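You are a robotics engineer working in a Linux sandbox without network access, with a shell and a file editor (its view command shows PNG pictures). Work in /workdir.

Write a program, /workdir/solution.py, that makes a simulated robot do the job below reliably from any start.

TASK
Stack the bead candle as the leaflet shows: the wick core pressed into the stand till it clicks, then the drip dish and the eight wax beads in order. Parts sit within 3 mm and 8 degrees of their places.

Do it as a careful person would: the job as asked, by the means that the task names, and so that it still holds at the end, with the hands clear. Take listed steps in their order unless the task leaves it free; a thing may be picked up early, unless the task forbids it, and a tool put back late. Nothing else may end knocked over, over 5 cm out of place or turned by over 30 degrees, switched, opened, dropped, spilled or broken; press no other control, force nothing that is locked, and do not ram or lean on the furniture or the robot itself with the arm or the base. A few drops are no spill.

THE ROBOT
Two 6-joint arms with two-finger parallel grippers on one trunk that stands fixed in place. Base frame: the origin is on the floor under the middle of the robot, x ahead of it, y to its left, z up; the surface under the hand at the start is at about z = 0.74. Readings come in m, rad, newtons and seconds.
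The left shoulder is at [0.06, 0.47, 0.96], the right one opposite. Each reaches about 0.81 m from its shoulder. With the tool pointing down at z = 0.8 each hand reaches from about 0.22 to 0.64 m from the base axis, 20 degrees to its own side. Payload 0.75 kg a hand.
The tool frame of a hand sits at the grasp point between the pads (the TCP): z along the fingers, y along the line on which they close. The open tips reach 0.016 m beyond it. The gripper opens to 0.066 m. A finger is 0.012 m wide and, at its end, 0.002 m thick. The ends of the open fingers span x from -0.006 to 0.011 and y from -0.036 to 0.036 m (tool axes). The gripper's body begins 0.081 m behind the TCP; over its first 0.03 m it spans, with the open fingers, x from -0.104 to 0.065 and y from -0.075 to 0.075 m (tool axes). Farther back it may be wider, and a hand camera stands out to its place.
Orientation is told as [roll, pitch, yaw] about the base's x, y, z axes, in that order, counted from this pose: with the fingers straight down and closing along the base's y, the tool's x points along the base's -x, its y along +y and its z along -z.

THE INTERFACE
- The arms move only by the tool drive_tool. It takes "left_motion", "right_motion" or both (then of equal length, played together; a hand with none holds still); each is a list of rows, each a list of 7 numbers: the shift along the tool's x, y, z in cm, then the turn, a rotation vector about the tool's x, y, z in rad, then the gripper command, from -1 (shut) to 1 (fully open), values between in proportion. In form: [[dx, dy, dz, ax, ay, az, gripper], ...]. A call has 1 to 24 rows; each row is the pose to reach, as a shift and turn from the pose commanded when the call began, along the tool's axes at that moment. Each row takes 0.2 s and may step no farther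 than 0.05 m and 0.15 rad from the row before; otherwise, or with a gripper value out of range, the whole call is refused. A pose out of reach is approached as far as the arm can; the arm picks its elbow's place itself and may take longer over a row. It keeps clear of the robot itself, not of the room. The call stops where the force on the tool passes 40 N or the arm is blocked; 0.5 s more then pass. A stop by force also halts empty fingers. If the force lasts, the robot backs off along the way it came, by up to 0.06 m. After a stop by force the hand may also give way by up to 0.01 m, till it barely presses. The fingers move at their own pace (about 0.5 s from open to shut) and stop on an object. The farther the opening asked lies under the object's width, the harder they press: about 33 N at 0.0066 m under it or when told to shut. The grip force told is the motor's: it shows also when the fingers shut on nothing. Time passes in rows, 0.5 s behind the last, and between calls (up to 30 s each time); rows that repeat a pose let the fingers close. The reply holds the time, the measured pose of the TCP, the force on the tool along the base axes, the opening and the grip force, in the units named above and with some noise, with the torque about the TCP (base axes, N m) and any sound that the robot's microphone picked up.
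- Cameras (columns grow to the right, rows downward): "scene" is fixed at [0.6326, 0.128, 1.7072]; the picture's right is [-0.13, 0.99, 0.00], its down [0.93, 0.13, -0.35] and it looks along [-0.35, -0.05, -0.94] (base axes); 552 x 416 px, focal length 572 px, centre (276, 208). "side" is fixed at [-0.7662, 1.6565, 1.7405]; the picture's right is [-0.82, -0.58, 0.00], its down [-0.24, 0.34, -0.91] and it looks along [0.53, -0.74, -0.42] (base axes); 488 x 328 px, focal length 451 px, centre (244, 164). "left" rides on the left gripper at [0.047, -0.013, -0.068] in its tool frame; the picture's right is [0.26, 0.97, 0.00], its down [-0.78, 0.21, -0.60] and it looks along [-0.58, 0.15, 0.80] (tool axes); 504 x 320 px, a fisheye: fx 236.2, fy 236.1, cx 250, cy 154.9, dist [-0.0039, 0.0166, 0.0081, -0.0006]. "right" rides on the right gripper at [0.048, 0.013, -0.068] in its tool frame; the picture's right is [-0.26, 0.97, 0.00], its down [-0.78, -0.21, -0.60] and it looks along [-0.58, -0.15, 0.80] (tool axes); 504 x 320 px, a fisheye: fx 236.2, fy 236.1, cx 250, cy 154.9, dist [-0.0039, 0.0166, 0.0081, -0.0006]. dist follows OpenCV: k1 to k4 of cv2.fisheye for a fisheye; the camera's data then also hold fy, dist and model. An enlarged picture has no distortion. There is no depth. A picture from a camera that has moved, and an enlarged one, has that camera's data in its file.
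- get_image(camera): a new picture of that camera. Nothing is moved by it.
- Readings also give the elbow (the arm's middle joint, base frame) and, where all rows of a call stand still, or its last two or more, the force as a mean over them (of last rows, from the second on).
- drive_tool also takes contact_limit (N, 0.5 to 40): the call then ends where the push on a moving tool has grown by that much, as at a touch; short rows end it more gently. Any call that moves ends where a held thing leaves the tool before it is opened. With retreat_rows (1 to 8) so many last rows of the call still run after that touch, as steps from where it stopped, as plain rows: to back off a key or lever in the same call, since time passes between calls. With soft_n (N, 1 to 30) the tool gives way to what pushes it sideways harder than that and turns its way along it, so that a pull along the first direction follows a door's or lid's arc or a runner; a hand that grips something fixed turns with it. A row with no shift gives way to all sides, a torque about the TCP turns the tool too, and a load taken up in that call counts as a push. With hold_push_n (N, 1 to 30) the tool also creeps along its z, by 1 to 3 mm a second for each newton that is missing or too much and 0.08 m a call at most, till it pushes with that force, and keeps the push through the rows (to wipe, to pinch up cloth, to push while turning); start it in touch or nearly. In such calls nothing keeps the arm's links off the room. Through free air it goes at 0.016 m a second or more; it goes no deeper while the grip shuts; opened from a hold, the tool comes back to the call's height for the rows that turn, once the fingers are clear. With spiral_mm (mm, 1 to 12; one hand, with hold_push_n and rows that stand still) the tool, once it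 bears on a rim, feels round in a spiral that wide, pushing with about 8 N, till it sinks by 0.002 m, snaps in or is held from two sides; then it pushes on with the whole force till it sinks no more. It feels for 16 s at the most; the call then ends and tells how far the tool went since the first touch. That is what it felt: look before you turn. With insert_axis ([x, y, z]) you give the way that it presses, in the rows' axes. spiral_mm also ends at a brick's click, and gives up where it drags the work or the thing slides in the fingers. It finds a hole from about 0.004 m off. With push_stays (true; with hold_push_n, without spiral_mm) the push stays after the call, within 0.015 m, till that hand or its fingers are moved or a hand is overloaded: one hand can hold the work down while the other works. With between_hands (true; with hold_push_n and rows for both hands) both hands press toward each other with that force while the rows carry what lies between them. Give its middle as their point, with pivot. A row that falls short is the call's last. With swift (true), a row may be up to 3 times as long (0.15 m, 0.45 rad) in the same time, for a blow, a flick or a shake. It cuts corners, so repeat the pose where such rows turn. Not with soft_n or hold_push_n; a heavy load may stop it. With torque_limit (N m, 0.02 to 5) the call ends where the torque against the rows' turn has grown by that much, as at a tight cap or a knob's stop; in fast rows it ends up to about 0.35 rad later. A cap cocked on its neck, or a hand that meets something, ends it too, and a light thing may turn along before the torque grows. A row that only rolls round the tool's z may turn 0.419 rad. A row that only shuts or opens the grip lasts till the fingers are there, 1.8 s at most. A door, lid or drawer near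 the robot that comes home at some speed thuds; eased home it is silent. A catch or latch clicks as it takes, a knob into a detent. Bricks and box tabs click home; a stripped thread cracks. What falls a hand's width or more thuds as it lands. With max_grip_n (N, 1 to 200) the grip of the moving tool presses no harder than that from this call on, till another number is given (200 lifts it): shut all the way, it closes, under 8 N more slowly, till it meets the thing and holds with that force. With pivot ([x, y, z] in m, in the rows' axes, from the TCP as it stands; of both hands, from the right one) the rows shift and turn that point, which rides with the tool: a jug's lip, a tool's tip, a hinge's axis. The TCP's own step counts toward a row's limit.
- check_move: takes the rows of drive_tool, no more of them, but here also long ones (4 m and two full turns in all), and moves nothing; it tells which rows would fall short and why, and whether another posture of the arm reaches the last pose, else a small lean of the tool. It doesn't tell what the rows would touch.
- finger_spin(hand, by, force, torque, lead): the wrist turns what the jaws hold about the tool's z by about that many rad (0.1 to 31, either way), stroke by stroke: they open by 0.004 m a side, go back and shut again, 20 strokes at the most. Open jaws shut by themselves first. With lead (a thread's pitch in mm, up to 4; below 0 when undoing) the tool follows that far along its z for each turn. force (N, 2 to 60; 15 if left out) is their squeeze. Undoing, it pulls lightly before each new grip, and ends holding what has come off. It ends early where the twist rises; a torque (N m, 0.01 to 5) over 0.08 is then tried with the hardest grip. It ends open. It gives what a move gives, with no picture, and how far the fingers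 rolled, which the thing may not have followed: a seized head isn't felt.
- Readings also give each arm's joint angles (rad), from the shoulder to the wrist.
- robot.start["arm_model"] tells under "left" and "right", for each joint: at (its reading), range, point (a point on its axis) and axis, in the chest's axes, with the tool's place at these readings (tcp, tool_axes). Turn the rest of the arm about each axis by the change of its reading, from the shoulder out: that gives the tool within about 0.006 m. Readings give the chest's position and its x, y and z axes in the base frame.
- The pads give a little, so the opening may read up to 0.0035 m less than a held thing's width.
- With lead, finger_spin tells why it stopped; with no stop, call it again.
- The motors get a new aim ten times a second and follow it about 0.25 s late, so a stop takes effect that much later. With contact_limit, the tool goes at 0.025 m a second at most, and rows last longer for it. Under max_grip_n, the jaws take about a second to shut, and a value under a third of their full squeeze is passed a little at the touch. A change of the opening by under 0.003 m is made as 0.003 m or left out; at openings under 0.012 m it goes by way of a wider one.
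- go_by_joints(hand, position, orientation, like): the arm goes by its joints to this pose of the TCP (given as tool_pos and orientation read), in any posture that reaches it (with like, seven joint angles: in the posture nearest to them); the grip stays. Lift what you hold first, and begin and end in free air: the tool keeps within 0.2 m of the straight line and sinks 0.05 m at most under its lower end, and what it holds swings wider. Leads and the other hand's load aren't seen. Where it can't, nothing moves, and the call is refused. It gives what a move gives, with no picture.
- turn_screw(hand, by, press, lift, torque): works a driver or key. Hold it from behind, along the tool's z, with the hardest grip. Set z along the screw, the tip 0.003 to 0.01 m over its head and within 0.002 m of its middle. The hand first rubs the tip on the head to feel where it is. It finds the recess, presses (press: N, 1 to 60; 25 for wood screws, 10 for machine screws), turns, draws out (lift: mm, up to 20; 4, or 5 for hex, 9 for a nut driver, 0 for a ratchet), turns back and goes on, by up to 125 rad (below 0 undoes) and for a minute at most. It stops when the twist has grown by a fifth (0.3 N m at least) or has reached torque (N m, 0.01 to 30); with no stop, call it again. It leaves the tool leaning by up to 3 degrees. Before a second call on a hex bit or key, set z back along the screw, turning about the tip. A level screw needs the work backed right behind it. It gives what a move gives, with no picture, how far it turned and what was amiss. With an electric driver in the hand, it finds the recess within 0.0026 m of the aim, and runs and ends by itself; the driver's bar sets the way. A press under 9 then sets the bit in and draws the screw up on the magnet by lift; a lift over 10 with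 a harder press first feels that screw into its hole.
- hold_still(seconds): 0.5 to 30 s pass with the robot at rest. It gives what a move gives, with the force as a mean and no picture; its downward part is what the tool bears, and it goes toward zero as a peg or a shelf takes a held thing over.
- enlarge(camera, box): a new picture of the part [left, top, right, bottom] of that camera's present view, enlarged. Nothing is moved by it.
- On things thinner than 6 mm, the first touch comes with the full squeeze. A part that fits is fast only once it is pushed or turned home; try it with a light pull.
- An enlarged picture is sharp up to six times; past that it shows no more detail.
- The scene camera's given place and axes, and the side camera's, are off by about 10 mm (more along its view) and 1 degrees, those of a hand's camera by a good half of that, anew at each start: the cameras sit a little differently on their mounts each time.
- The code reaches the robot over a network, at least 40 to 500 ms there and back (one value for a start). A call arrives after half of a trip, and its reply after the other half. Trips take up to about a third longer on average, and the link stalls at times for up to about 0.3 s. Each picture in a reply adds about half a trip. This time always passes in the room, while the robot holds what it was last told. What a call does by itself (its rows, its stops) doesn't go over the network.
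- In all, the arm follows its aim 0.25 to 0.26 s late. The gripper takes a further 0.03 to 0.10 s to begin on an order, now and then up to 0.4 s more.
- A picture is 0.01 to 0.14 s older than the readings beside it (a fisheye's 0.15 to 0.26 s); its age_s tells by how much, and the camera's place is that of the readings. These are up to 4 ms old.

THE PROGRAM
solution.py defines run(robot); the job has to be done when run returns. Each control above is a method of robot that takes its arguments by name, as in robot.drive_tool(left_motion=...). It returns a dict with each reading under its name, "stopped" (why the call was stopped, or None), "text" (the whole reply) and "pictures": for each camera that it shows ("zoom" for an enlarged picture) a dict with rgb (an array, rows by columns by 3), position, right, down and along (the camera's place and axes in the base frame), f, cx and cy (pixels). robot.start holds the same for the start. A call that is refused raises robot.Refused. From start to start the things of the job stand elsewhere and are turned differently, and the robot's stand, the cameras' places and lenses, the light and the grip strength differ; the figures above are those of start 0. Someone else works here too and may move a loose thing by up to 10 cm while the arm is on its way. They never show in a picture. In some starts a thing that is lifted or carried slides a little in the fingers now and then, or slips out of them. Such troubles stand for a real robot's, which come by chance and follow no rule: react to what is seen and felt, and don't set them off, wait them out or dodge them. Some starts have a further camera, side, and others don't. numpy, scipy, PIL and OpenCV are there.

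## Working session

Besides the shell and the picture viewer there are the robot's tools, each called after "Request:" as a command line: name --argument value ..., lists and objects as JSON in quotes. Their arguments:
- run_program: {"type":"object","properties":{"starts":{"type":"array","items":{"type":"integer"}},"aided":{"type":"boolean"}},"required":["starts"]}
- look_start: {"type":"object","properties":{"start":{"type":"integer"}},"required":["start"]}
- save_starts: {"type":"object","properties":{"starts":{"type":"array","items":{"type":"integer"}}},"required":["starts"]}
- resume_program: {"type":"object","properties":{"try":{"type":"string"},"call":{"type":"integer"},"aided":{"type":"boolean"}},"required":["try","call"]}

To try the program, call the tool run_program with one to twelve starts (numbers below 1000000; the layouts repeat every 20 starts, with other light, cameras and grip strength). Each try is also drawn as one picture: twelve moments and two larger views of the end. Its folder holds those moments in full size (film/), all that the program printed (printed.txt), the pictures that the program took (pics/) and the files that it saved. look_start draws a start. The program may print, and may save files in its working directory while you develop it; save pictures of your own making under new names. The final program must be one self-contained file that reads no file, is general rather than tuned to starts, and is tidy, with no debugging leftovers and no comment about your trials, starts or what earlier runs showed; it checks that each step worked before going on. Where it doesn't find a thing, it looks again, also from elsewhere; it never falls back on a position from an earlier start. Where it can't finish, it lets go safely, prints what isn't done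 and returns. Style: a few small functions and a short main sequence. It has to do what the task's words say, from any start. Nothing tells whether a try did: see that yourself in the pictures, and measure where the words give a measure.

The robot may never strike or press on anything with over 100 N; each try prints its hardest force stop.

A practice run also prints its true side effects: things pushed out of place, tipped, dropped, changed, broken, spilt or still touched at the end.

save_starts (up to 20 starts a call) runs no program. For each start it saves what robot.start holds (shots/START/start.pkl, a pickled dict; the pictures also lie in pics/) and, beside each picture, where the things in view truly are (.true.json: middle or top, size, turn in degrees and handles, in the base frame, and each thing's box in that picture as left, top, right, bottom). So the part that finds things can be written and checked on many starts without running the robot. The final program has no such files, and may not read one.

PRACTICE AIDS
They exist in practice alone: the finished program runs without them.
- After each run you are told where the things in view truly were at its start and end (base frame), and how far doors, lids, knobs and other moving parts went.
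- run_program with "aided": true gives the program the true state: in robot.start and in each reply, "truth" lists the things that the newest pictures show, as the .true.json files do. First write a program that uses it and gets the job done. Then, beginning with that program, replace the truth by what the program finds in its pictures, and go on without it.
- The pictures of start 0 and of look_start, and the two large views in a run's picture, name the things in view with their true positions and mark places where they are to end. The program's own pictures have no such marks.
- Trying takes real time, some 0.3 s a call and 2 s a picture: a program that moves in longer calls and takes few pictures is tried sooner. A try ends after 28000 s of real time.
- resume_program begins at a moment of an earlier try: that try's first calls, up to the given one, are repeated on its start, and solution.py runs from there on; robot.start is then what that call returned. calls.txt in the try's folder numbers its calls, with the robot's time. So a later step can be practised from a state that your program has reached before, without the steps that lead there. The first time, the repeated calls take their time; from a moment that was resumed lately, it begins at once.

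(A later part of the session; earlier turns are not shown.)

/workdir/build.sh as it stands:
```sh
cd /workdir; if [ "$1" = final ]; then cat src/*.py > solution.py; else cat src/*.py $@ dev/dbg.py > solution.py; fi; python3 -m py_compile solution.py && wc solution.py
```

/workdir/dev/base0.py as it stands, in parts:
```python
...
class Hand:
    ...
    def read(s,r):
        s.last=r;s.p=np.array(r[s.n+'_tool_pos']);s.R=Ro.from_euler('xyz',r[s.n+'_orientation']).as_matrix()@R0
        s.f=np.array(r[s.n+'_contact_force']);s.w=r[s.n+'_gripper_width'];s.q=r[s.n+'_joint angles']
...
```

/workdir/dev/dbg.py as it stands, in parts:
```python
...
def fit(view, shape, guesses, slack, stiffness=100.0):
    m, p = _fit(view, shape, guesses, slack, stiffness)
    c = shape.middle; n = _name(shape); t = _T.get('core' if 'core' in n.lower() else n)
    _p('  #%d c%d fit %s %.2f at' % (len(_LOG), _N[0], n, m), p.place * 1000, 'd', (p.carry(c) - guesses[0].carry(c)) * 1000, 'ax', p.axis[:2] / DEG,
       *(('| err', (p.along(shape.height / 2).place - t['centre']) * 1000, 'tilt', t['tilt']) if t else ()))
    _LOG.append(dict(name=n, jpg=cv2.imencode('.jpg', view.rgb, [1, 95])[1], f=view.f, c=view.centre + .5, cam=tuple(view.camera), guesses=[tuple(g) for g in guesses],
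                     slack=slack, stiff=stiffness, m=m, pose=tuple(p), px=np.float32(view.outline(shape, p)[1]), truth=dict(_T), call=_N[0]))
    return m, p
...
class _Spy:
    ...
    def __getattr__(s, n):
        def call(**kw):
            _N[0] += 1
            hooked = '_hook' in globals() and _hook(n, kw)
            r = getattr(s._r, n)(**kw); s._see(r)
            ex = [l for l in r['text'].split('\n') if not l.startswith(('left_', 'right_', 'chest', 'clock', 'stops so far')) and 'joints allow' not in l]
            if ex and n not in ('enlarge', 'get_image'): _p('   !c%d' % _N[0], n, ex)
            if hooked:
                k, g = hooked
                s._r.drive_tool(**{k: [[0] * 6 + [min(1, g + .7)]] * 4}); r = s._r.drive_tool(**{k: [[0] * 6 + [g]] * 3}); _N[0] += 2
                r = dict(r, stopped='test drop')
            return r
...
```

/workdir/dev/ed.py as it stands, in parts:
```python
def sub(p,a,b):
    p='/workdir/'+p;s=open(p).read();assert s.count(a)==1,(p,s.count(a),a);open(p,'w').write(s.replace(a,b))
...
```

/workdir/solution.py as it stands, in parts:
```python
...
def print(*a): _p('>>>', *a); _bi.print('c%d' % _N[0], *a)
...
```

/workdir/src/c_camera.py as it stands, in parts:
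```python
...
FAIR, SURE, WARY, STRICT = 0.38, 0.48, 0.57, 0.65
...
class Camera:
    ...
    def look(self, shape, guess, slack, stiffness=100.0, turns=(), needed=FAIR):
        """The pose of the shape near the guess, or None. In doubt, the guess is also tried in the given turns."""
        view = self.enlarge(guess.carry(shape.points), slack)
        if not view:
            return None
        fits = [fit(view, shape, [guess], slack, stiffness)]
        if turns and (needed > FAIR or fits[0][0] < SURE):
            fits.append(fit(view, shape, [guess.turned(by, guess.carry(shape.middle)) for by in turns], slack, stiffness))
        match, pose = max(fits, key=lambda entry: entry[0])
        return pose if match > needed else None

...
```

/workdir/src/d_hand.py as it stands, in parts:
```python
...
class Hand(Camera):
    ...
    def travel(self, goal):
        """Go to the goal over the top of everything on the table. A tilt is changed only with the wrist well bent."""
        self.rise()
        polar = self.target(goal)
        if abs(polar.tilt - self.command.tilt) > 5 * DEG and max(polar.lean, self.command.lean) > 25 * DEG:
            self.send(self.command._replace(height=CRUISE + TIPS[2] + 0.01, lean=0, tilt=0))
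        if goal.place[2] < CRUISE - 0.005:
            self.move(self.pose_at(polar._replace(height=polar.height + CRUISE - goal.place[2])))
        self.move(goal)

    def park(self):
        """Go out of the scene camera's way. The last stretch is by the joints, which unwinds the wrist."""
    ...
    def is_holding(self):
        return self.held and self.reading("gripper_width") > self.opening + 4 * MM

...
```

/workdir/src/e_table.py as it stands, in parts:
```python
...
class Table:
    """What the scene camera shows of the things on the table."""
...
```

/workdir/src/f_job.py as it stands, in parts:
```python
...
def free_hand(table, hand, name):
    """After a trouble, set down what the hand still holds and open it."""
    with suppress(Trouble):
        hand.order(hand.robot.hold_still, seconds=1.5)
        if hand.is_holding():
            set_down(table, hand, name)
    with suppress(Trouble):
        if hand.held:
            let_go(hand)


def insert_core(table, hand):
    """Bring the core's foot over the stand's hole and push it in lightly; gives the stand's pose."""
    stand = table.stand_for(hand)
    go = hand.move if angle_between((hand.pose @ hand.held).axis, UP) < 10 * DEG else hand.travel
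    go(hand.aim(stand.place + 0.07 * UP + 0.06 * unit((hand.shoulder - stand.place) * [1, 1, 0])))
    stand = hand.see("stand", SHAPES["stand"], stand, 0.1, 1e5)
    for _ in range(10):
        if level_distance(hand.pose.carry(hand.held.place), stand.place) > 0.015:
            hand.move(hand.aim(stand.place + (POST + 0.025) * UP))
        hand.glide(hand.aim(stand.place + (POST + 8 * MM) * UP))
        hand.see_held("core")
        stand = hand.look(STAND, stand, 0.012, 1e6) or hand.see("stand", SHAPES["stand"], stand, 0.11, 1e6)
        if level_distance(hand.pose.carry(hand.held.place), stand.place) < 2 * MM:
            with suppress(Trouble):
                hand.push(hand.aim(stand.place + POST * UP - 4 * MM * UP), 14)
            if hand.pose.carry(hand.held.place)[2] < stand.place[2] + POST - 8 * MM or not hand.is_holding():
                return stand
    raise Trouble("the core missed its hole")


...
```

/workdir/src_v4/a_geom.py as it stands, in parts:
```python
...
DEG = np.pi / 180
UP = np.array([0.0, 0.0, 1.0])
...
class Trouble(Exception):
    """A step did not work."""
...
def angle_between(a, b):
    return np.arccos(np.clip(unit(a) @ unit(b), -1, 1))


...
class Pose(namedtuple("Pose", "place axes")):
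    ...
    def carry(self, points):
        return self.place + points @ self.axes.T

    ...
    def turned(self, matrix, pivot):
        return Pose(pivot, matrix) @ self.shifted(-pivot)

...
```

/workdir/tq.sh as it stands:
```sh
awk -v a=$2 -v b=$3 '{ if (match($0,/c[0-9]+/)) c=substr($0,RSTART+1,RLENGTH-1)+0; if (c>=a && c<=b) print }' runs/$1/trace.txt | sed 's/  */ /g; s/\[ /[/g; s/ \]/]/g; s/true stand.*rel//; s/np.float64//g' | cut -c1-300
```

```bash
cd /workdir && sh tq.sh 025_start192 30 66 | cut -c1-230 | grep -v "^ c[345]"; grep "^==\|^>>>" runs/025_start192/trace.txt | grep -v "best_grasp\|survey" | sed -n 5,32p;  sh tq.sh 025_start191 670 745 | cut -c1-170 | awk '!/^ c/ || NR%3==0'
```

```text
 !c30 drive_tool ['head pan, tilt: [0.031, 1.094]']
 !c31 drive_tool ['head pan, tilt: [0.031, 1.094]']
 #8 c32 fit STAND 0.69 at [346.8 -6.2 734.4] d [2.6 0.7 -4.3] ax [0.1 0.3]
 errors [-0. -2.8 0.2] offset [12. -7.8 -4.8]
 !c33 drive_tool ['head pan, tilt: [0.031, 1.094]']
 !c34 drive_tool ['head pan, tilt: [0.031, 1.094]']
 !c35 go_by_joints ['head pan, tilt: [0.031, 1.094]']
== pick core fallen core c35 t39
 #9 c36 fit core 0.59 at [452.5 -324.3 725.7] d [28.2 -15.8 -21.3] ax [-0.4 0.9] | err [19.9 -9.2 -23.3] tilt 0
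== best_grasp core left c36 t40
 -> Grasp(cost=inf, lean=-90, spin=(-3.07177948351002))
== best_grasp core right c36 t40
 -> Grasp(cost=(0.010910148818968304), lean=47, spin=(0.0))
== overlook core right c36 t41
 !c37 drive_tool ['head pan, tilt: [0.031, 1.094]']
 !c38 drive_tool ['head pan, tilt: [0.031, 1.094]']
 #10 c39 fit core 0.60 at [431.5 -322.7 742.7] d [-15.3 -1.1 0.4] ax [-0.2 -0.4] | err [-0.8 -9.3 -6.3] tilt 0
== best_grasp core right c39 t43
 -> Grasp(cost=(0.5431137071037815), lean=47, spin=(-0.5585053606381855))
 !c40 drive_tool ['head pan, tilt: [0.031, 1.094]']
 !c41 drive_tool ['head pan, tilt: [0.031, 1.094]']
 !c42 drive_tool ['head pan, tilt: [0.031, 1.094]']
 !c43 drive_tool ['head pan, tilt: [0.031, 1.094]']
 #11 c44 fit core 0.56 at [439.1 -326.1 746.2] d [7.1 -2.9 3.4] ax [-1.1 0.4] | err [5.6 -11.6 -2.9] tilt 0
 !c45 drive_tool ['head pan, tilt: [0.031, 1.094]']
 !c46 drive_tool ['head pan, tilt: [0.031, 1.094]']
 !c47 drive_tool ['head pan, tilt: [0.031, 1.094]']
 !c48 drive_tool ['head pan, tilt: [0.031, 1.094]']
 !c49 drive_tool ['head pan, tilt: [0.031, 1.094]']
 !c50 drive_tool ['head pan, tilt: [0.031, 1.094]']
 glide True off [-1.7 -0.5 -1.2]
 !c51 drive_tool ['head pan, tilt: [0.031, 1.094]']
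 #12 c52 fit core 0.57 at [439.5 -325.1 746.7] d [0.2 0.9 0.6] ax [-1.4 0.2] | err [5.6 -10.8 -2.3] tilt 0
 !c53 drive_tool ['head pan, tilt: [0.031, 1.094]']
 !c54 drive_tool ['head pan, tilt: [0.031, 1.094]']
 glide True off [-0.2 1.5 -0.]
 !c55 drive_tool ['head pan, tilt: [0.031, 1.094]']
 #13 c56 fit core 0.62 at [439.6 -325.2 747.1] d [-0. 0.1 0.4] ax [-1.7 0.5] | err [5.4 -10.6 -2.] tilt 0
 !c57 drive_tool ['head pan, tilt: [0.031, 1.094]']
 !c58 drive_tool ['head pan, tilt: [0.031, 1.094]']
 !c59 drive_tool ['head pan, tilt: [0.031, 1.094]']
 !c60 drive_tool ['head pan, tilt: [0.031, 1.094]']
 c60 r [445. -321.6 812.9] lag [-1.1 -0. -7.7 -3.4] att [36.8 31.8 37.9] q [-102.5 32.5 142.6] F [1.8 1.9 -1.6] w 8.5  [95. -317. 856.]/1
 glide True off [1.6 1.6 0.8]
 !c61 drive_tool ['head pan, tilt: [0.031, 1.094]']
 #14 c62 fit CORE_FOOT 0.50 at [440.6 -321. 779.] d [-2. -0.1 1.2] ax [-2.2 0.3] | err [3.7 -9.6 -1.1] tilt 1
 held: tips ahead 5.5 up 33.8 lean 45.2 side 0.6
== insert_core right c62 t67
 !c63 drive_tool ['right hand out of reach, approached as far as the arm can: row 15 (row 15: joint 6 at its end (1 is at the shoulder); short by 0.004 m and 0.017 rad)', 'head pan, tilt: [0.031, 1.094]']
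>>> Trouble: the right arm fell short
 !c64 hold_still ['head pan, tilt: [0.031, 1.094]']
== set_down core right c64 t71
== resting_pose fallen core right c64 t71
 !c65 drive_tool ["right hand out of reach, approached as far as the arm can: row 1 (row 1: the arm can't take that pose from this posture; short by 0.017 m and 0.0 rad)", 'head pan, tilt: [0.031, 1.094]']
== let_go right c65 t137
 !c66 drive_tool ['head pan, tilt: [0.031, 1.094]']
 c66 r [319.7 -59.3 848.4] lag [0.1 -0. 1. 0.4] att [42.7 -0. 3.7] q [-161.1 0.2 164.5] F [-0.7 0.5 -0.9] w 66.0 
== overlook stand right c21 t24
== pick core fallen core c35 t39
== overlook core right c36 t41
== insert_core right c62 t67
>>> Trouble: the right arm fell short
== set_down core right c64 t71
== resting_pose fallen core right c64 t71
== let_go right c65 t137
== seat_core core c71 t144
== pick core fallen core c71 t144
== overlook core left c79 t157
== overlook core right c95 t171
== overlook core left c111 t187
== overlook core right c127 t203
== overlook core left c143 t221
== overlook core right c159 t236
== overlook fallen core left c175 t251
== overlook fallen core right c191 t274
== overlook fallen core left c207 t297
== overlook fallen core right c223 t321
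== overlook fallen core left c239 t344
== overlook fallen core right c253 t363
== insert_core right c281 t388
== push right c295 t408
== press_core right c300 t413
== push right c305 t416
== let_go right c310 t421
== stack dish c317 t428
 #140 c671 fit cone 0.55 at [318. 110.5 857.9] d [0.8 0.3 -0.1] ax [0.4 0.5] | err [-17.9 9.6 -5.1] tilt 0
== survey c671 t786
 c672 r [305. 90. 979.1] lag [0.6 7.9 -23.3 -11.] att [30.2 0. -11.7] q [0.1 62.9 -11.8] F [0.6 0.1 -1.6] w 66.0 
 #141 c676 fit stand 0.86 at [337.8 90.5 744.] d [-0.2 0.5 4.] ax [-0.1 0.2] | err [1.8 -11.4 4.] tilt 0
== stack small c676 t790
== pick small c676 t790
 #142 c677 fit small 0.26 at [408.4 425. 726.1] d [0.6 1.9 -21.] ax [1.7 9.3] | err [-1.4 -6.1 -21.] tilt 47
 #143 c677 fit small 0.61 at [407.9 419.1 746.4] d [0.2 -0.4 -2.6] ax [2.3 42.4] | err [-1.8 -8.4 -2.6] tilt 47
== best_grasp small left c677 t791
 -> Grasp(cost=(0.9292750909564447), lean=30, spin=(1.6755160819145565))
== best_grasp small right c677 t792
 -> Grasp(cost=inf, lean=-20, spin=(-3.07177948351002))
== overlook small left c677 t792
 c678 l [277.3 432.1 956.6] lag [1. 0.8 -2. -2.2] att [-0. 0. 0.] q [-0.1 73.7 -0.2] F [-0.2 0.5 -0.4] w 66.0 
 #144 c680 fit small 0.68 at [406.4 420.4 749.1] d [5.8 -4.2 -2.9] ax [3.4 42.1] | err [-3.2 -7.2 0.2] tilt 47
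 #145 c680 fit small 0.34 at [410.1 420.3 743.] d [8.9 -4.9 -8.4] ax [-3. 36.] | err [-0.2 -7.9 -5.3] tilt 47
== best_grasp small left c680 t795
 -> Grasp(cost=(0.9593850903067511), lean=30, spin=(1.6755160819145565))
 c682 l [406.6 427.3 796.7] lag [-0.6 -0.9 0.7 -1.6] att [-5.5 15. -79.3] q [19.5 50.1 66.] F [0.9 -0.1 0.5] w 50.0 
 #146 c684 fit small 0.69 at [411.2 417.1 750.5] d [4.8 -3.3 1.3] ax [3.3 42.3] | err [1.6 -10.5 1.5] tilt 47
 c686 l [411.3 422. 776.5] lag [1. -2.1 -3.1 -4.9] att [-3.8 15.2 -80.3] q [20.7 46.5 65.6] F [-3. -0.6 0.7] w 50.0 
 c689 l [413.6 420.9 767.8] lag [-0.7 0.2 -1.6 -0.5] att [-4.6 15.2 -80.3] q [21.8 44.9 64.6] F [-0.3 0.9 0.3] w 50.0 
 glide True off [-0.8 -0.3 -0.9]
 #147 c692 fit small 0.64 at [411.4 417.5 750.6] d [0.1 0.5 0.1] ax [3.2 42.3] | err [1.7 -10.1 1.6] tilt 47
 c695 l [411.8 422.3 751.8] lag [-0.4 -1.6 -3.1 -4.3] att [-4.1 15.3 -80.1] q [22.8 43. 63.] F [-1.2 -0.2 1.] w 50.0 
 glide True off [0.2 0.8 0.3]
 #148 c697 fit small 0.65 at [411.6 417.7 750.7] d [0.3 0.2 0.1] ax [3.2 42.3] | err [2. -9.8 1.7] tilt 47
 c698 l [413. 422.8 751.3] lag [-0.6 -1.7 -3.3 -2.6] att [-4.1 15.3 -80.1] q [22.7 42.6 63.] F [-1.1 -0.2 0.7] w 27.2  [75. 331. 754.]/45
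 c701 l [414. 423.4 780.7] lag [-0.4 0. -10.3 -5.6] att [-3.1 15. -80.4] q [20.7 46.7 65.7] F [1.7 0.1 -2.3] w 27.2  [76. 331. 783.]/45
 glide True off [1. 0.6 -0.7]
 #149 c703 fit small 0.65 at [414. 418.8 780.6] d [0.1 -0.2 1.1] ax [2.6 40.6] | err [2.2 -10. 1.8] tilt 45
 held: tips ahead 3.1 up 3.5 lean 28.1 side 0.3
== thread small left c703 t824
 !c704 drive_tool ['heard: thud', 'stopped in row 6 (left hand): the held thing left the tool; the commanded pose is now the measured one']
>>> Trouble: stopped in row 6 (left hand): the held thing left the tool; the commanded pose is now the measured one
== let_go left c705 t827
 c707 l [418.3 434.9 1008.6] lag [-1.9 3.1 -7.5 -4.2] att [-5.7 14.5 -77.9] q [14.7 88.5 77.2] F [0.4 0. -1.8] w 66.0 
== survey c707 t829
 #150 c711 fit stand 0.85 at [337.9 90.6 744.1] d [-0.1 0.6 4.1] ax [-0.3 -0.] | err [1.8 -11.4 4.1] tilt 0
== stack small c711 t833
== inspect small left c711 t833
 c712 l [279.7 154.4 953.8] lag [1.4 -0.3 -7.3 -3.] att [-0. 0. -0.] q [-0.1 75.6 -0.2] F [-0.7 1.6 -1.5] w 66.0 
 #151 c714 fit stand 0.62 at [330. 99.3 738.3] d [-0.9 0.8 2.2] ax [-0.5 0.2] | err [-6.2 -2.6 -1.7] tilt 0
 #152 c716 fit small 0.27 at [326.7 101.1 872.9] d [-2.1 1.2 -6.] ax [-0.1 -0.] | err [-84.3 -359.9 132.9] tilt 0
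 c717 l [280.1 152.4 983.2] lag [0.8 6.6 -15.7 -8.] att [-0. 0. -0.] q [-0.1 82.6 -0.1] F [0.1 -0.7 -1.5] w 66.0 
 -> False
== pick small c719 t843
 #153 c720 fit small 0.77 at [409.5 452.8 735.7] d [-0.5 2.7 -11.3] ax [-0.4 -1.3] | err [-1.5 -8.3 -4.3] tilt 0
 #154 c720 fit small 0.77 at [409.5 452.9 735.7] d [-0.5 2.7 -11.3] ax [-0.4 -1.3] | err [-1.5 -8.3 -4.3] tilt 0
== best_grasp small left c720 t844
 -> Grasp(cost=(0.3211972179340122), lean=38, spin=(0.0))
== best_grasp small right c720 t844
 -> Grasp(cost=inf, lean=-20, spin=(-3.07177948351002))
== overlook small left c720 t844
 #155 c723 fit small 0.71 at [409. 452.4 739.8] d [6.9 -4.8 -3.6] ax [0.5 0.3] | err [-2. -8.5 -0.2] tilt 0
 #156 c723 fit small 0.70 at [408.9 452.4 739.9] d [6.8 -4.8 -3.5] ax [0.5 0.3] | err [-2. -8.5 -0.1] tilt 0
== best_grasp small left c723 t847
 -> Grasp(cost=(0.3214169642736426), lean=38, spin=(0.0))
 #157 c727 fit small 0.67 at [410.4 455.7 738.3] d [1.4 3.2 -1.5] ax [0.5 0.1] | err [-0.6 -5.3 -1.7] tilt 0
 c730 l [413.1 456.8 757.7] lag [0.1 -2. -0.8 -5.] att [38.7 0. 3.2] q [0.3 -23.8 -3.2] F [-2. 0. 1.9] w 49.6 
 glide True off [0.2 1.2 -0.4]
 #158 c732 fit small 0.69 at [410.6 455.6 738.1] d [0.2 -0.1 -0.1] ax [0.5 0.1] | err [-0.4 -5.4 -1.9] tilt 0
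 c733 l [414.3 456.4 752.7] lag [1.1 -2.1 -1. -3.1] att [38.8 0. 3.1] q [-0.2 -26. -3.2] F [-0.7 1.1 2.2] w 50.0 
 glide True off [-0.2 0.2 0.1]
 #159 c737 fit small 0.70 at [410.5 455.9 738.] d [-0.1 0.3 -0.1] ax [0.3 0.] | err [-0.4 -5.1 -2.] tilt 0
 c739 l [414.5 454.4 749.8] lag [0.7 -0.4 -4.8 -5.3] att [38.5 0. 3.5] q [-0.2 -25. -3.2] F [1.3 0.6 -4.3] w 27.2  [76. 358. 753.]/1
 glide True off [-0. -0.4 -0.8]
 #160 c743 fit small 0.72 at [410.8 454.2 767.8] d [-0.7 -0.2 0.2] ax [0.2 0.3] | err [-0.1 -5.7 -2.2] tilt 0
 held: tips ahead 3.3 up 4.4 lean 38.4 side 0.7
== thread small left c743 t906
```

```bash
cd /workdir && cat > /tmp/e.py <<'EOF'
import sys; sys.path.insert(0,'/workdir/dev')
from ed import *
sub('src/f_job.py','''    go = hand.move if angle_between((hand.pose @ hand.held).axis, UP) < 10 * DEG else hand.travel
''','''    upright = angle_between((hand.pose @ hand.held).axis, UP) < 10 * DEG
    go = hand.move if upright and abs(hand.command.tilt) < DEG else hand.travel
''')
sub('src/f_job.py','''        if hand.is_holding():
            set_down''','''        if hand.is_holding():
            hand.park()
            set_down''')
sub('src/d_hand.py','''        if abs(polar.tilt - self.command.tilt) > 5 * DEG and''','''        if abs(polar.tilt - self.command.tilt) > 2 * DEG and''')
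sub('src/c_camera.py','''        fits = [fit(view, shape, [guess], slack, stiffness)]
        if turns and (needed > FAIR or fits[0][0] < SURE):
            fits.append(fit(view, shape, [guess.turned(by, guess.carry(shape.middle)) for by in turns], slack, stiffness))
        match, pose = max(fits, key=lambda entry: entry[0])
''','''        match, pose = fit(view, shape, [guess], slack, stiffness)
        if turns and (needed > FAIR or match < SURE):
            rival = fit(view, shape, [guess.turned(by, guess.carry(shape.middle)) for by in turns], slack, stiffness)
            if rival[0] > match + 0.04:
                match, pose = rival
''')
sub('dev/dbg.py',"'stops so far')","'stops so far', 'head pan')")
EOF
python3 /tmp/e.py; cat > dev/spin.py <<'EOF'


import random as _rd, os as _os
_rd.seed(_os.urandom(8))
_bg = Table.best_grasp; _S = _rd.choice([-1, 1]) * _rd.choice([8, 16, 32, 40]); _ONCE = [_rd.random() < .4]
def _best(s, hand, name, part, *a):
    return _bg(s, hand, name, part, np.array([_S, -_S, _S * 1.5, _S * 2.5]) * DEG) if name == 'core' else _bg(s, hand, name, part, *a)
Table.best_grasp = _best
_ic = insert_core
def insert_core(table, hand):
    if _ONCE[0]:
        _ONCE[0] = False; raise Trouble('test')
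    return _ic(table, hand)
def stack(table, name): raise RuntimeError('stop, spin %d' % _S)
EOF
sh build.sh dev/spin.py
```

```text
 1216  7379 60106 solution.py
```

Request:
run_program --starts '[192,111,123,130,146,156]' --aided true

```text
start 192: the program ran to its end; ended at 136 s after 104 calls; force stops 0; side effects: none; picture: runs/026_start192/film.png
truly, at the start (base frame, m): iron candle stand middle [0.339, 0.006, 0.757], turned -16.0 degrees; drip dish middle [0.313, -0.166, 0.754], turned 107.0 degrees; fluted wax bead middle [0.405, 0.135, 0.757], turned 10.0 degrees; flat wax bead middle [0.426, 0.284, 0.754], turned 91.0 degrees; round wax bead middle [0.375, -0.294, 0.76], turned 114.0 degrees; six-sided wax bead middle [0.335, 0.275, 0.756], turned 68.0 degrees; drum wax bead middle [0.435, -0.244, 0.756], turned 90.0 degrees; flower wax bead middle [0.307, 0.155, 0.754], turned -130.0 degrees; cone wax bead middle [0.407, -0.108, 0.754], turned -120.0 degrees; small wax bead middle [0.43, 0.21, 0.755], turned 91.0 degrees; wick core middle [0.432, -0.314, 0.825], turned 90.0 degrees; bead board middle [0.382, 0.208, 0.744], turned -89.0 degrees; core board middle [0.387, -0.239, 0.755], turned -90.0 degrees; bead candle leaflet middle [0.635, 0.054, 0.873], turned -85.0 degrees
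truly, at the end (base frame, m): iron candle stand middle [0.339, 0.006, 0.757], turned -16.0 degrees; drip dish middle [0.313, -0.166, 0.754], turned 107.0 degrees; fluted wax bead middle [0.405, 0.135, 0.757], turned 10.0 degrees; flat wax bead middle [0.426, 0.284, 0.754], turned 91.0 degrees; round wax bead middle [0.375, -0.294, 0.76], turned 114.0 degrees; six-sided wax bead middle [0.335, 0.275, 0.756], turned 68.0 degrees; drum wax bead middle [0.435, -0.244, 0.756], turned 90.0 degrees; flower wax bead middle [0.307, 0.155, 0.754], turned -130.0 degrees; cone wax bead middle [0.407, -0.107, 0.754], turned -120.0 degrees; small wax bead middle [0.43, 0.21, 0.755], turned 91.0 degrees; wick core middle [0.339, 0.006, 0.832], turned 105.0 degrees; core board middle [0.387, -0.239, 0.755], turned -90.0 degrees; teal t-shirt middle [0.573, 0.534, 0.79], its own corners (two of the hem, then the upper outer ends) [[0.672, 0.491, 0.746], [0.64, 0.51, 0.745], [0.67, 0.574, 0.775], [0.67, 0.559, 0.748]], the middle of its top edge [0.514, 0.556, 0.822], 12% lying open; bead board middle [0.382, 0.208, 0.744], turned -89.0 degrees; washing basket middle [0.57, 0.54, 0.782], turned -90.0 degrees
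c104 stop, spin 8
c104 end, 98 s

start 111: the program ran to its end; ended at 218 s after 168 calls; force stops 0; side effects: none; picture: runs/026_start111/film.png
truly, at the start (base frame, m): iron candle stand middle [0.336, 0.102, 0.757], turned -87.0 degrees; drip dish middle [0.305, -0.09, 0.754], turned 90.0 degrees; fluted wax bead middle [0.388, 0.238, 0.757], turned 86.0 degrees; flat wax bead middle [0.315, 0.426, 0.754], turned -101.0 degrees; round wax bead middle [0.379, -0.267, 0.753], turned 16.0 degrees; six-sided wax bead middle [0.284, 0.357, 0.756], turned 94.0 degrees; drum wax bead middle [0.41, -0.135, 0.756], turned -171.0 degrees; flower wax bead middle [0.313, 0.221, 0.754], turned -49.0 degrees; cone wax bead middle [0.273, -0.024, 0.758], turned 169.0 degrees; small wax bead middle [0.41, 0.432, 0.753], turned 159.0 degrees; wick core middle [0.39, -0.21, 0.825], turned 90.0 degrees; core board middle [0.345, -0.135, 0.755], turned -90.0 degrees; bead candle leaflet middle [0.595, 0.129, 0.873], turned -88.0 degrees; bead board middle [0.349, 0.317, 0.744], turned -94.0 degrees
truly, at the end (base frame, m): iron candle stand middle [0.336, 0.102, 0.757], turned -87.0 degrees; drip dish middle [0.305, -0.09, 0.754], turned 90.0 degrees; fluted wax bead middle [0.388, 0.238, 0.757], turned 86.0 degrees; flat wax bead middle [0.315, 0.426, 0.754], turned -101.0 degrees; round wax bead middle [0.379, -0.267, 0.753], turned 17.0 degrees; six-sided wax bead middle [0.284, 0.357, 0.756], turned 94.0 degrees; drum wax bead middle [0.41, -0.135, 0.756], turned -171.0 degrees; flower wax bead middle [0.313, 0.221, 0.754], turned -49.0 degrees; cone wax bead middle [0.273, -0.024, 0.758], turned 169.0 degrees; small wax bead middle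 [0.41, 0.432, 0.753], turned 159.0 degrees; wick core middle [0.336, 0.102, 0.832], turned 138.0 degrees; bead board middle [0.349, 0.317, 0.744], turned -94.0 degrees; teal t-shirt middle [0.523, 0.634, 0.79], its own corners (two of the hem, then the upper outer ends) [[0.623, 0.591, 0.746], [0.59, 0.609, 0.745], [0.62, 0.674, 0.775], [0.62, 0.659, 0.748]], the middle of its top edge [0.465, 0.656, 0.822], 12% lying open; folded teal t-shirt middle [0.579, -0.479, 0.769], turned -89.0 degrees; washing basket middle [0.52, 0.64, 0.782], turned -90.0 degrees; folded teal t-shirt middle [0.596, -0.474, 0.749], turned -91.0 degrees
c64 Trouble: test
c168 stop, spin 32
c168 end, 168 s

start 123: the program ran to its end; ended at 154 s after 114 calls; force stops 0; side effects: none; picture: runs/026_start123/film.png
truly, at the start (base frame, m): iron candle stand middle [0.488, 0.084, 0.757], turned -165.0 degrees; drip dish middle [0.372, -0.122, 0.754], turned 72.0 degrees; fluted wax bead middle [0.49, 0.229, 0.757], turned 90.0 degrees; flat wax bead middle [0.511, 0.343, 0.754], turned 176.0 degrees; round wax bead middle [0.367, -0.248, 0.755], turned -77.0 degrees; six-sided wax bead middle [0.361, 0.411, 0.756], turned -90.0 degrees; drum wax bead middle [0.349, -0.01, 0.756], turned -9.0 degrees; flower wax bead middle [0.372, 0.275, 0.754], turned 112.0 degrees; cone wax bead middle [0.456, -0.093, 0.758], turned -94.0 degrees; small wax bead middle [0.373, 0.204, 0.755], turned -25.0 degrees; wick core middle [0.466, -0.198, 0.825], turned 88.0 degrees; bead board middle [0.445, 0.305, 0.744], turned -90.0 degrees; core board middle [0.423, -0.122, 0.755], turned -92.0 degrees; bead candle leaflet middle [0.688, 0.084, 0.873], turned -91.0 degrees
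truly, at the end (base frame, m): iron candle stand middle [0.488, 0.084, 0.757], turned -165.0 degrees; drip dish middle [0.373, -0.122, 0.754], turned 72.0 degrees; fluted wax bead middle [0.49, 0.229, 0.757], turned 90.0 degrees; flat wax bead middle [0.511, 0.343, 0.754], turned 176.0 degrees; round wax bead middle [0.367, -0.247, 0.755], turned -78.0 degrees; six-sided wax bead middle [0.361, 0.411, 0.756], turned -90.0 degrees; drum wax bead middle [0.349, -0.011, 0.756], turned -9.0 degrees; flower wax bead middle [0.372, 0.275, 0.754], turned 112.0 degrees; cone wax bead middle [0.456, -0.093, 0.758], turned -93.0 degrees; small wax bead middle [0.373, 0.204, 0.755], turned -25.0 degrees; wick core middle [0.488, 0.084, 0.832], turned 156.0 degrees; bead board middle [0.445, 0.305, 0.744], turned -90.0 degrees
c114 stop, spin -40
c114 end, 108 s

start 130: the program ran to its end; ended at 119 s after 102 calls; force stops 0; side effects: none; picture: runs/026_start130/film.png
truly, at the start (base frame, m): iron candle stand middle [0.346, 0.033, 0.757], turned -87.0 degrees; drip dish middle [0.355, -0.14, 0.754], turned 90.0 degrees; fluted wax bead middle [0.43, 0.208, 0.757], turned 13.0 degrees; flat wax bead middle [0.378, 0.372, 0.754], turned 26.0 degrees; round wax bead middle [0.347, -0.274, 0.76], turned 69.0 degrees; six-sided wax bead middle [0.299, 0.335, 0.756], turned 81.0 degrees; drum wax bead middle [0.456, -0.151, 0.756], turned 63.0 degrees; flower wax bead middle [0.33, 0.141, 0.754], turned -6.0 degrees; cone wax bead middle [0.332, -0.06, 0.755], turned -3.0 degrees; small wax bead middle [0.494, 0.135, 0.746], turned 5.0 degrees; wick core middle [0.44, -0.26, 0.825], turned 90.0 degrees; core board middle [0.395, -0.185,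 0.755], turned -90.0 degrees; bead board middle [0.359, 0.255, 0.744], turned -78.0 degrees; bead candle leaflet middle [0.639, 0.051, 0.873], turned -87.0 degrees
truly, at the end (base frame, m): iron candle stand middle [0.346, 0.033, 0.757], turned -87.0 degrees; drip dish middle [0.355, -0.14, 0.754], turned 90.0 degrees; fluted wax bead middle [0.43, 0.208, 0.757], turned 13.0 degrees; flat wax bead middle [0.378, 0.372, 0.754], turned 26.0 degrees; round wax bead middle [0.347, -0.274, 0.76], turned 69.0 degrees; six-sided wax bead middle [0.299, 0.335, 0.756], turned 81.0 degrees; drum wax bead middle [0.456, -0.151, 0.756], turned 63.0 degrees; flower wax bead middle [0.33, 0.141, 0.754], turned -6.0 degrees; cone wax bead middle [0.332, -0.06, 0.755], turned -2.0 degrees; small wax bead middle [0.494, 0.135, 0.746], turned 5.0 degrees; wick core middle [0.346, 0.033, 0.832], turned 154.0 degrees; bead board middle [0.359, 0.255, 0.744], turned -78.0 degrees; teal t-shirt middle [0.573, 0.584, 0.79], its own corners (two of the hem, then the upper outer ends) [[0.673, 0.541, 0.746], [0.64, 0.559, 0.745], [0.67, 0.624, 0.775], [0.67, 0.609, 0.748]], the middle of its top edge [0.515, 0.606, 0.822], 12% lying open; core board middle [0.395, -0.185, 0.755], turned -90.0 degrees; washing basket middle [0.57, 0.59, 0.782], turned -90.0 degrees
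c102 stop, spin -32
c102 end, 88 s

start 146: the program ran to its end; ended at 121 s after 107 calls; force stops 0; side effects: none; picture: runs/026_start146/film.png
truly, at the start (base frame, m): iron candle stand middle [0.479, 0.052, 0.757], turned -78.0 degrees; drip dish middle [0.479, -0.159, 0.754], turned 90.0 degrees; fluted wax bead middle [0.555, 0.231, 0.757], turned 96.0 degrees; flat wax bead middle [0.558, 0.376, 0.752], turned 106.0 degrees; round wax bead middle [0.431, -0.302, 0.76], turned -171.0 degrees; six-sided wax bead middle [0.423, 0.268, 0.756], turned 176.0 degrees; drum wax bead middle [0.396, -0.078, 0.756], turned 95.0 degrees; flower wax bead middle [0.4, 0.185, 0.752], turned -3.0 degrees; cone wax bead middle [0.47, -0.077, 0.758], turned 18.0 degrees; small wax bead middle [0.462, 0.161, 0.755], turned -178.0 degrees; wick core middle [0.503, -0.259, 0.825], turned 95.0 degrees; core board middle [0.452, -0.187, 0.755], turned -85.0 degrees; bead board middle [0.495, 0.255, 0.744], turned -90.0 degrees
truly, at the end (base frame, m): iron candle stand middle [0.479, 0.052, 0.757], turned -78.0 degrees; drip dish middle [0.479, -0.159, 0.754], turned 90.0 degrees; fluted wax bead middle [0.555, 0.231, 0.757], turned 96.0 degrees; flat wax bead middle [0.558, 0.376, 0.752], turned 106.0 degrees; round wax bead middle [0.432, -0.301, 0.76], turned -171.0 degrees; six-sided wax bead middle [0.423, 0.268, 0.756], turned 176.0 degrees; drum wax bead middle [0.396, -0.078, 0.756], turned 95.0 degrees; flower wax bead middle [0.4, 0.185, 0.752], turned -3.0 degrees; cone wax bead middle [0.47, -0.076, 0.758], turned 18.0 degrees; small wax bead middle [0.462, 0.161, 0.755], turned -178.0 degrees; wick core middle [0.479, 0.052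, 0.832], turned 98.0 degrees; bead board middle [0.495, 0.255, 0.744], turned -90.0 degrees; core board middle [0.452, -0.187, 0.755], turned -85.0 degrees
c107 stop, spin 8
c107 end, 88 s

start 156: the program ran to its end; ended at 277 s after 189 calls; force stops 0; side effects: none; picture: runs/026_start156/film.png
truly, at the start (base frame, m): iron candle stand middle [0.433, 0.089, 0.757], turned -88.0 degrees; drip dish middle [0.416, -0.027, 0.754], turned 27.0 degrees; fluted wax bead middle [0.515, 0.195, 0.757], turned 26.0 degrees; flat wax bead middle [0.5, 0.426, 0.752], turned 128.0 degrees; round wax bead middle [0.416, -0.287, 0.751], turned 22.0 degrees; six-sided wax bead middle [0.417, 0.389, 0.756], turned 88.0 degrees; drum wax bead middle [0.35, -0.12, 0.754], turned 100.0 degrees; flower wax bead middle [0.405, 0.196, 0.754], turned -66.0 degrees; cone wax bead middle [0.496, -0.028, 0.758], turned -109.0 degrees; small wax bead middle [0.505, 0.305, 0.755], turned 91.0 degrees; wick core middle [0.49, -0.21, 0.825], turned 90.0 degrees; bead board middle [0.457, 0.302, 0.744], turned -89.0 degrees; core board middle [0.445, -0.135, 0.755], turned -90.0 degrees; bead candle leaflet middle [0.687, 0.147, 0.873], turned -91.0 degrees
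truly, at the end (base frame, m): iron candle stand middle [0.433, 0.089, 0.757], turned -88.0 degrees; drip dish middle [0.416, -0.027, 0.754], turned 27.0 degrees; fluted wax bead middle [0.515, 0.195, 0.757], turned 26.0 degrees; flat wax bead middle [0.5, 0.426, 0.752], turned 128.0 degrees; round wax bead middle [0.416, -0.287, 0.751], turned 22.0 degrees; six-sided wax bead middle [0.417, 0.389, 0.756], turned 88.0 degrees; drum wax bead middle [0.35, -0.12, 0.754], turned 101.0 degrees; flower wax bead middle [0.405, 0.196, 0.754], turned -66.0 degrees; cone wax bead middle [0.496, -0.028, 0.758], turned -109.0 degrees; small wax bead middle [0.505, 0.305, 0.755], turned 91.0 degrees; wick core middle [0.433, 0.089, 0.832], turned 129.0 degrees; bead board middle [0.457, 0.302, 0.744], turned -89.0 degrees
c66 Trouble: test
c189 stop, spin -8
c189 end, 206 s
```

```bash
cd /workdir && rm -rf src_v5 && cp -r src src_v5 && sh build.sh final && grep -n -i "truth\|open(\|pickle\|debug\|trial\|todo\|print(" solution.py; awk 'length>125{print FILENAME": "FNR": "length}' solution.py; python3 - <<'EOF'
import re,ast
s=open('/workdir/solution.py').read();t=ast.parse(s)
names={n.name for n in ast.walk(t) if isinstance(n,(ast.FunctionDef,ast.ClassDef))}|{x.id for n in t.body if isinstance(n,ast.Assign) for g in n.targets for x in ast.walk(g) if isinstance(x,ast.Name)}|{n.attr for n in ast.walk(t) if isinstance(n,ast.Attribute) and isinstance(n.ctx,ast.Store)}
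print([n for n in names if len(re.findall(r'\b'+n+r'\b',s))<2])
EOF
```

```text
 1115  6614 54441 solution.py
1100:            print(f"Trouble: {trouble}")
1111:            print("Not done: " + ", ".join(table.undone))
solution.py: 362: 126
solution.py: 456: 126
solution.py: 694: 127
['__matmul__', 'run']
```

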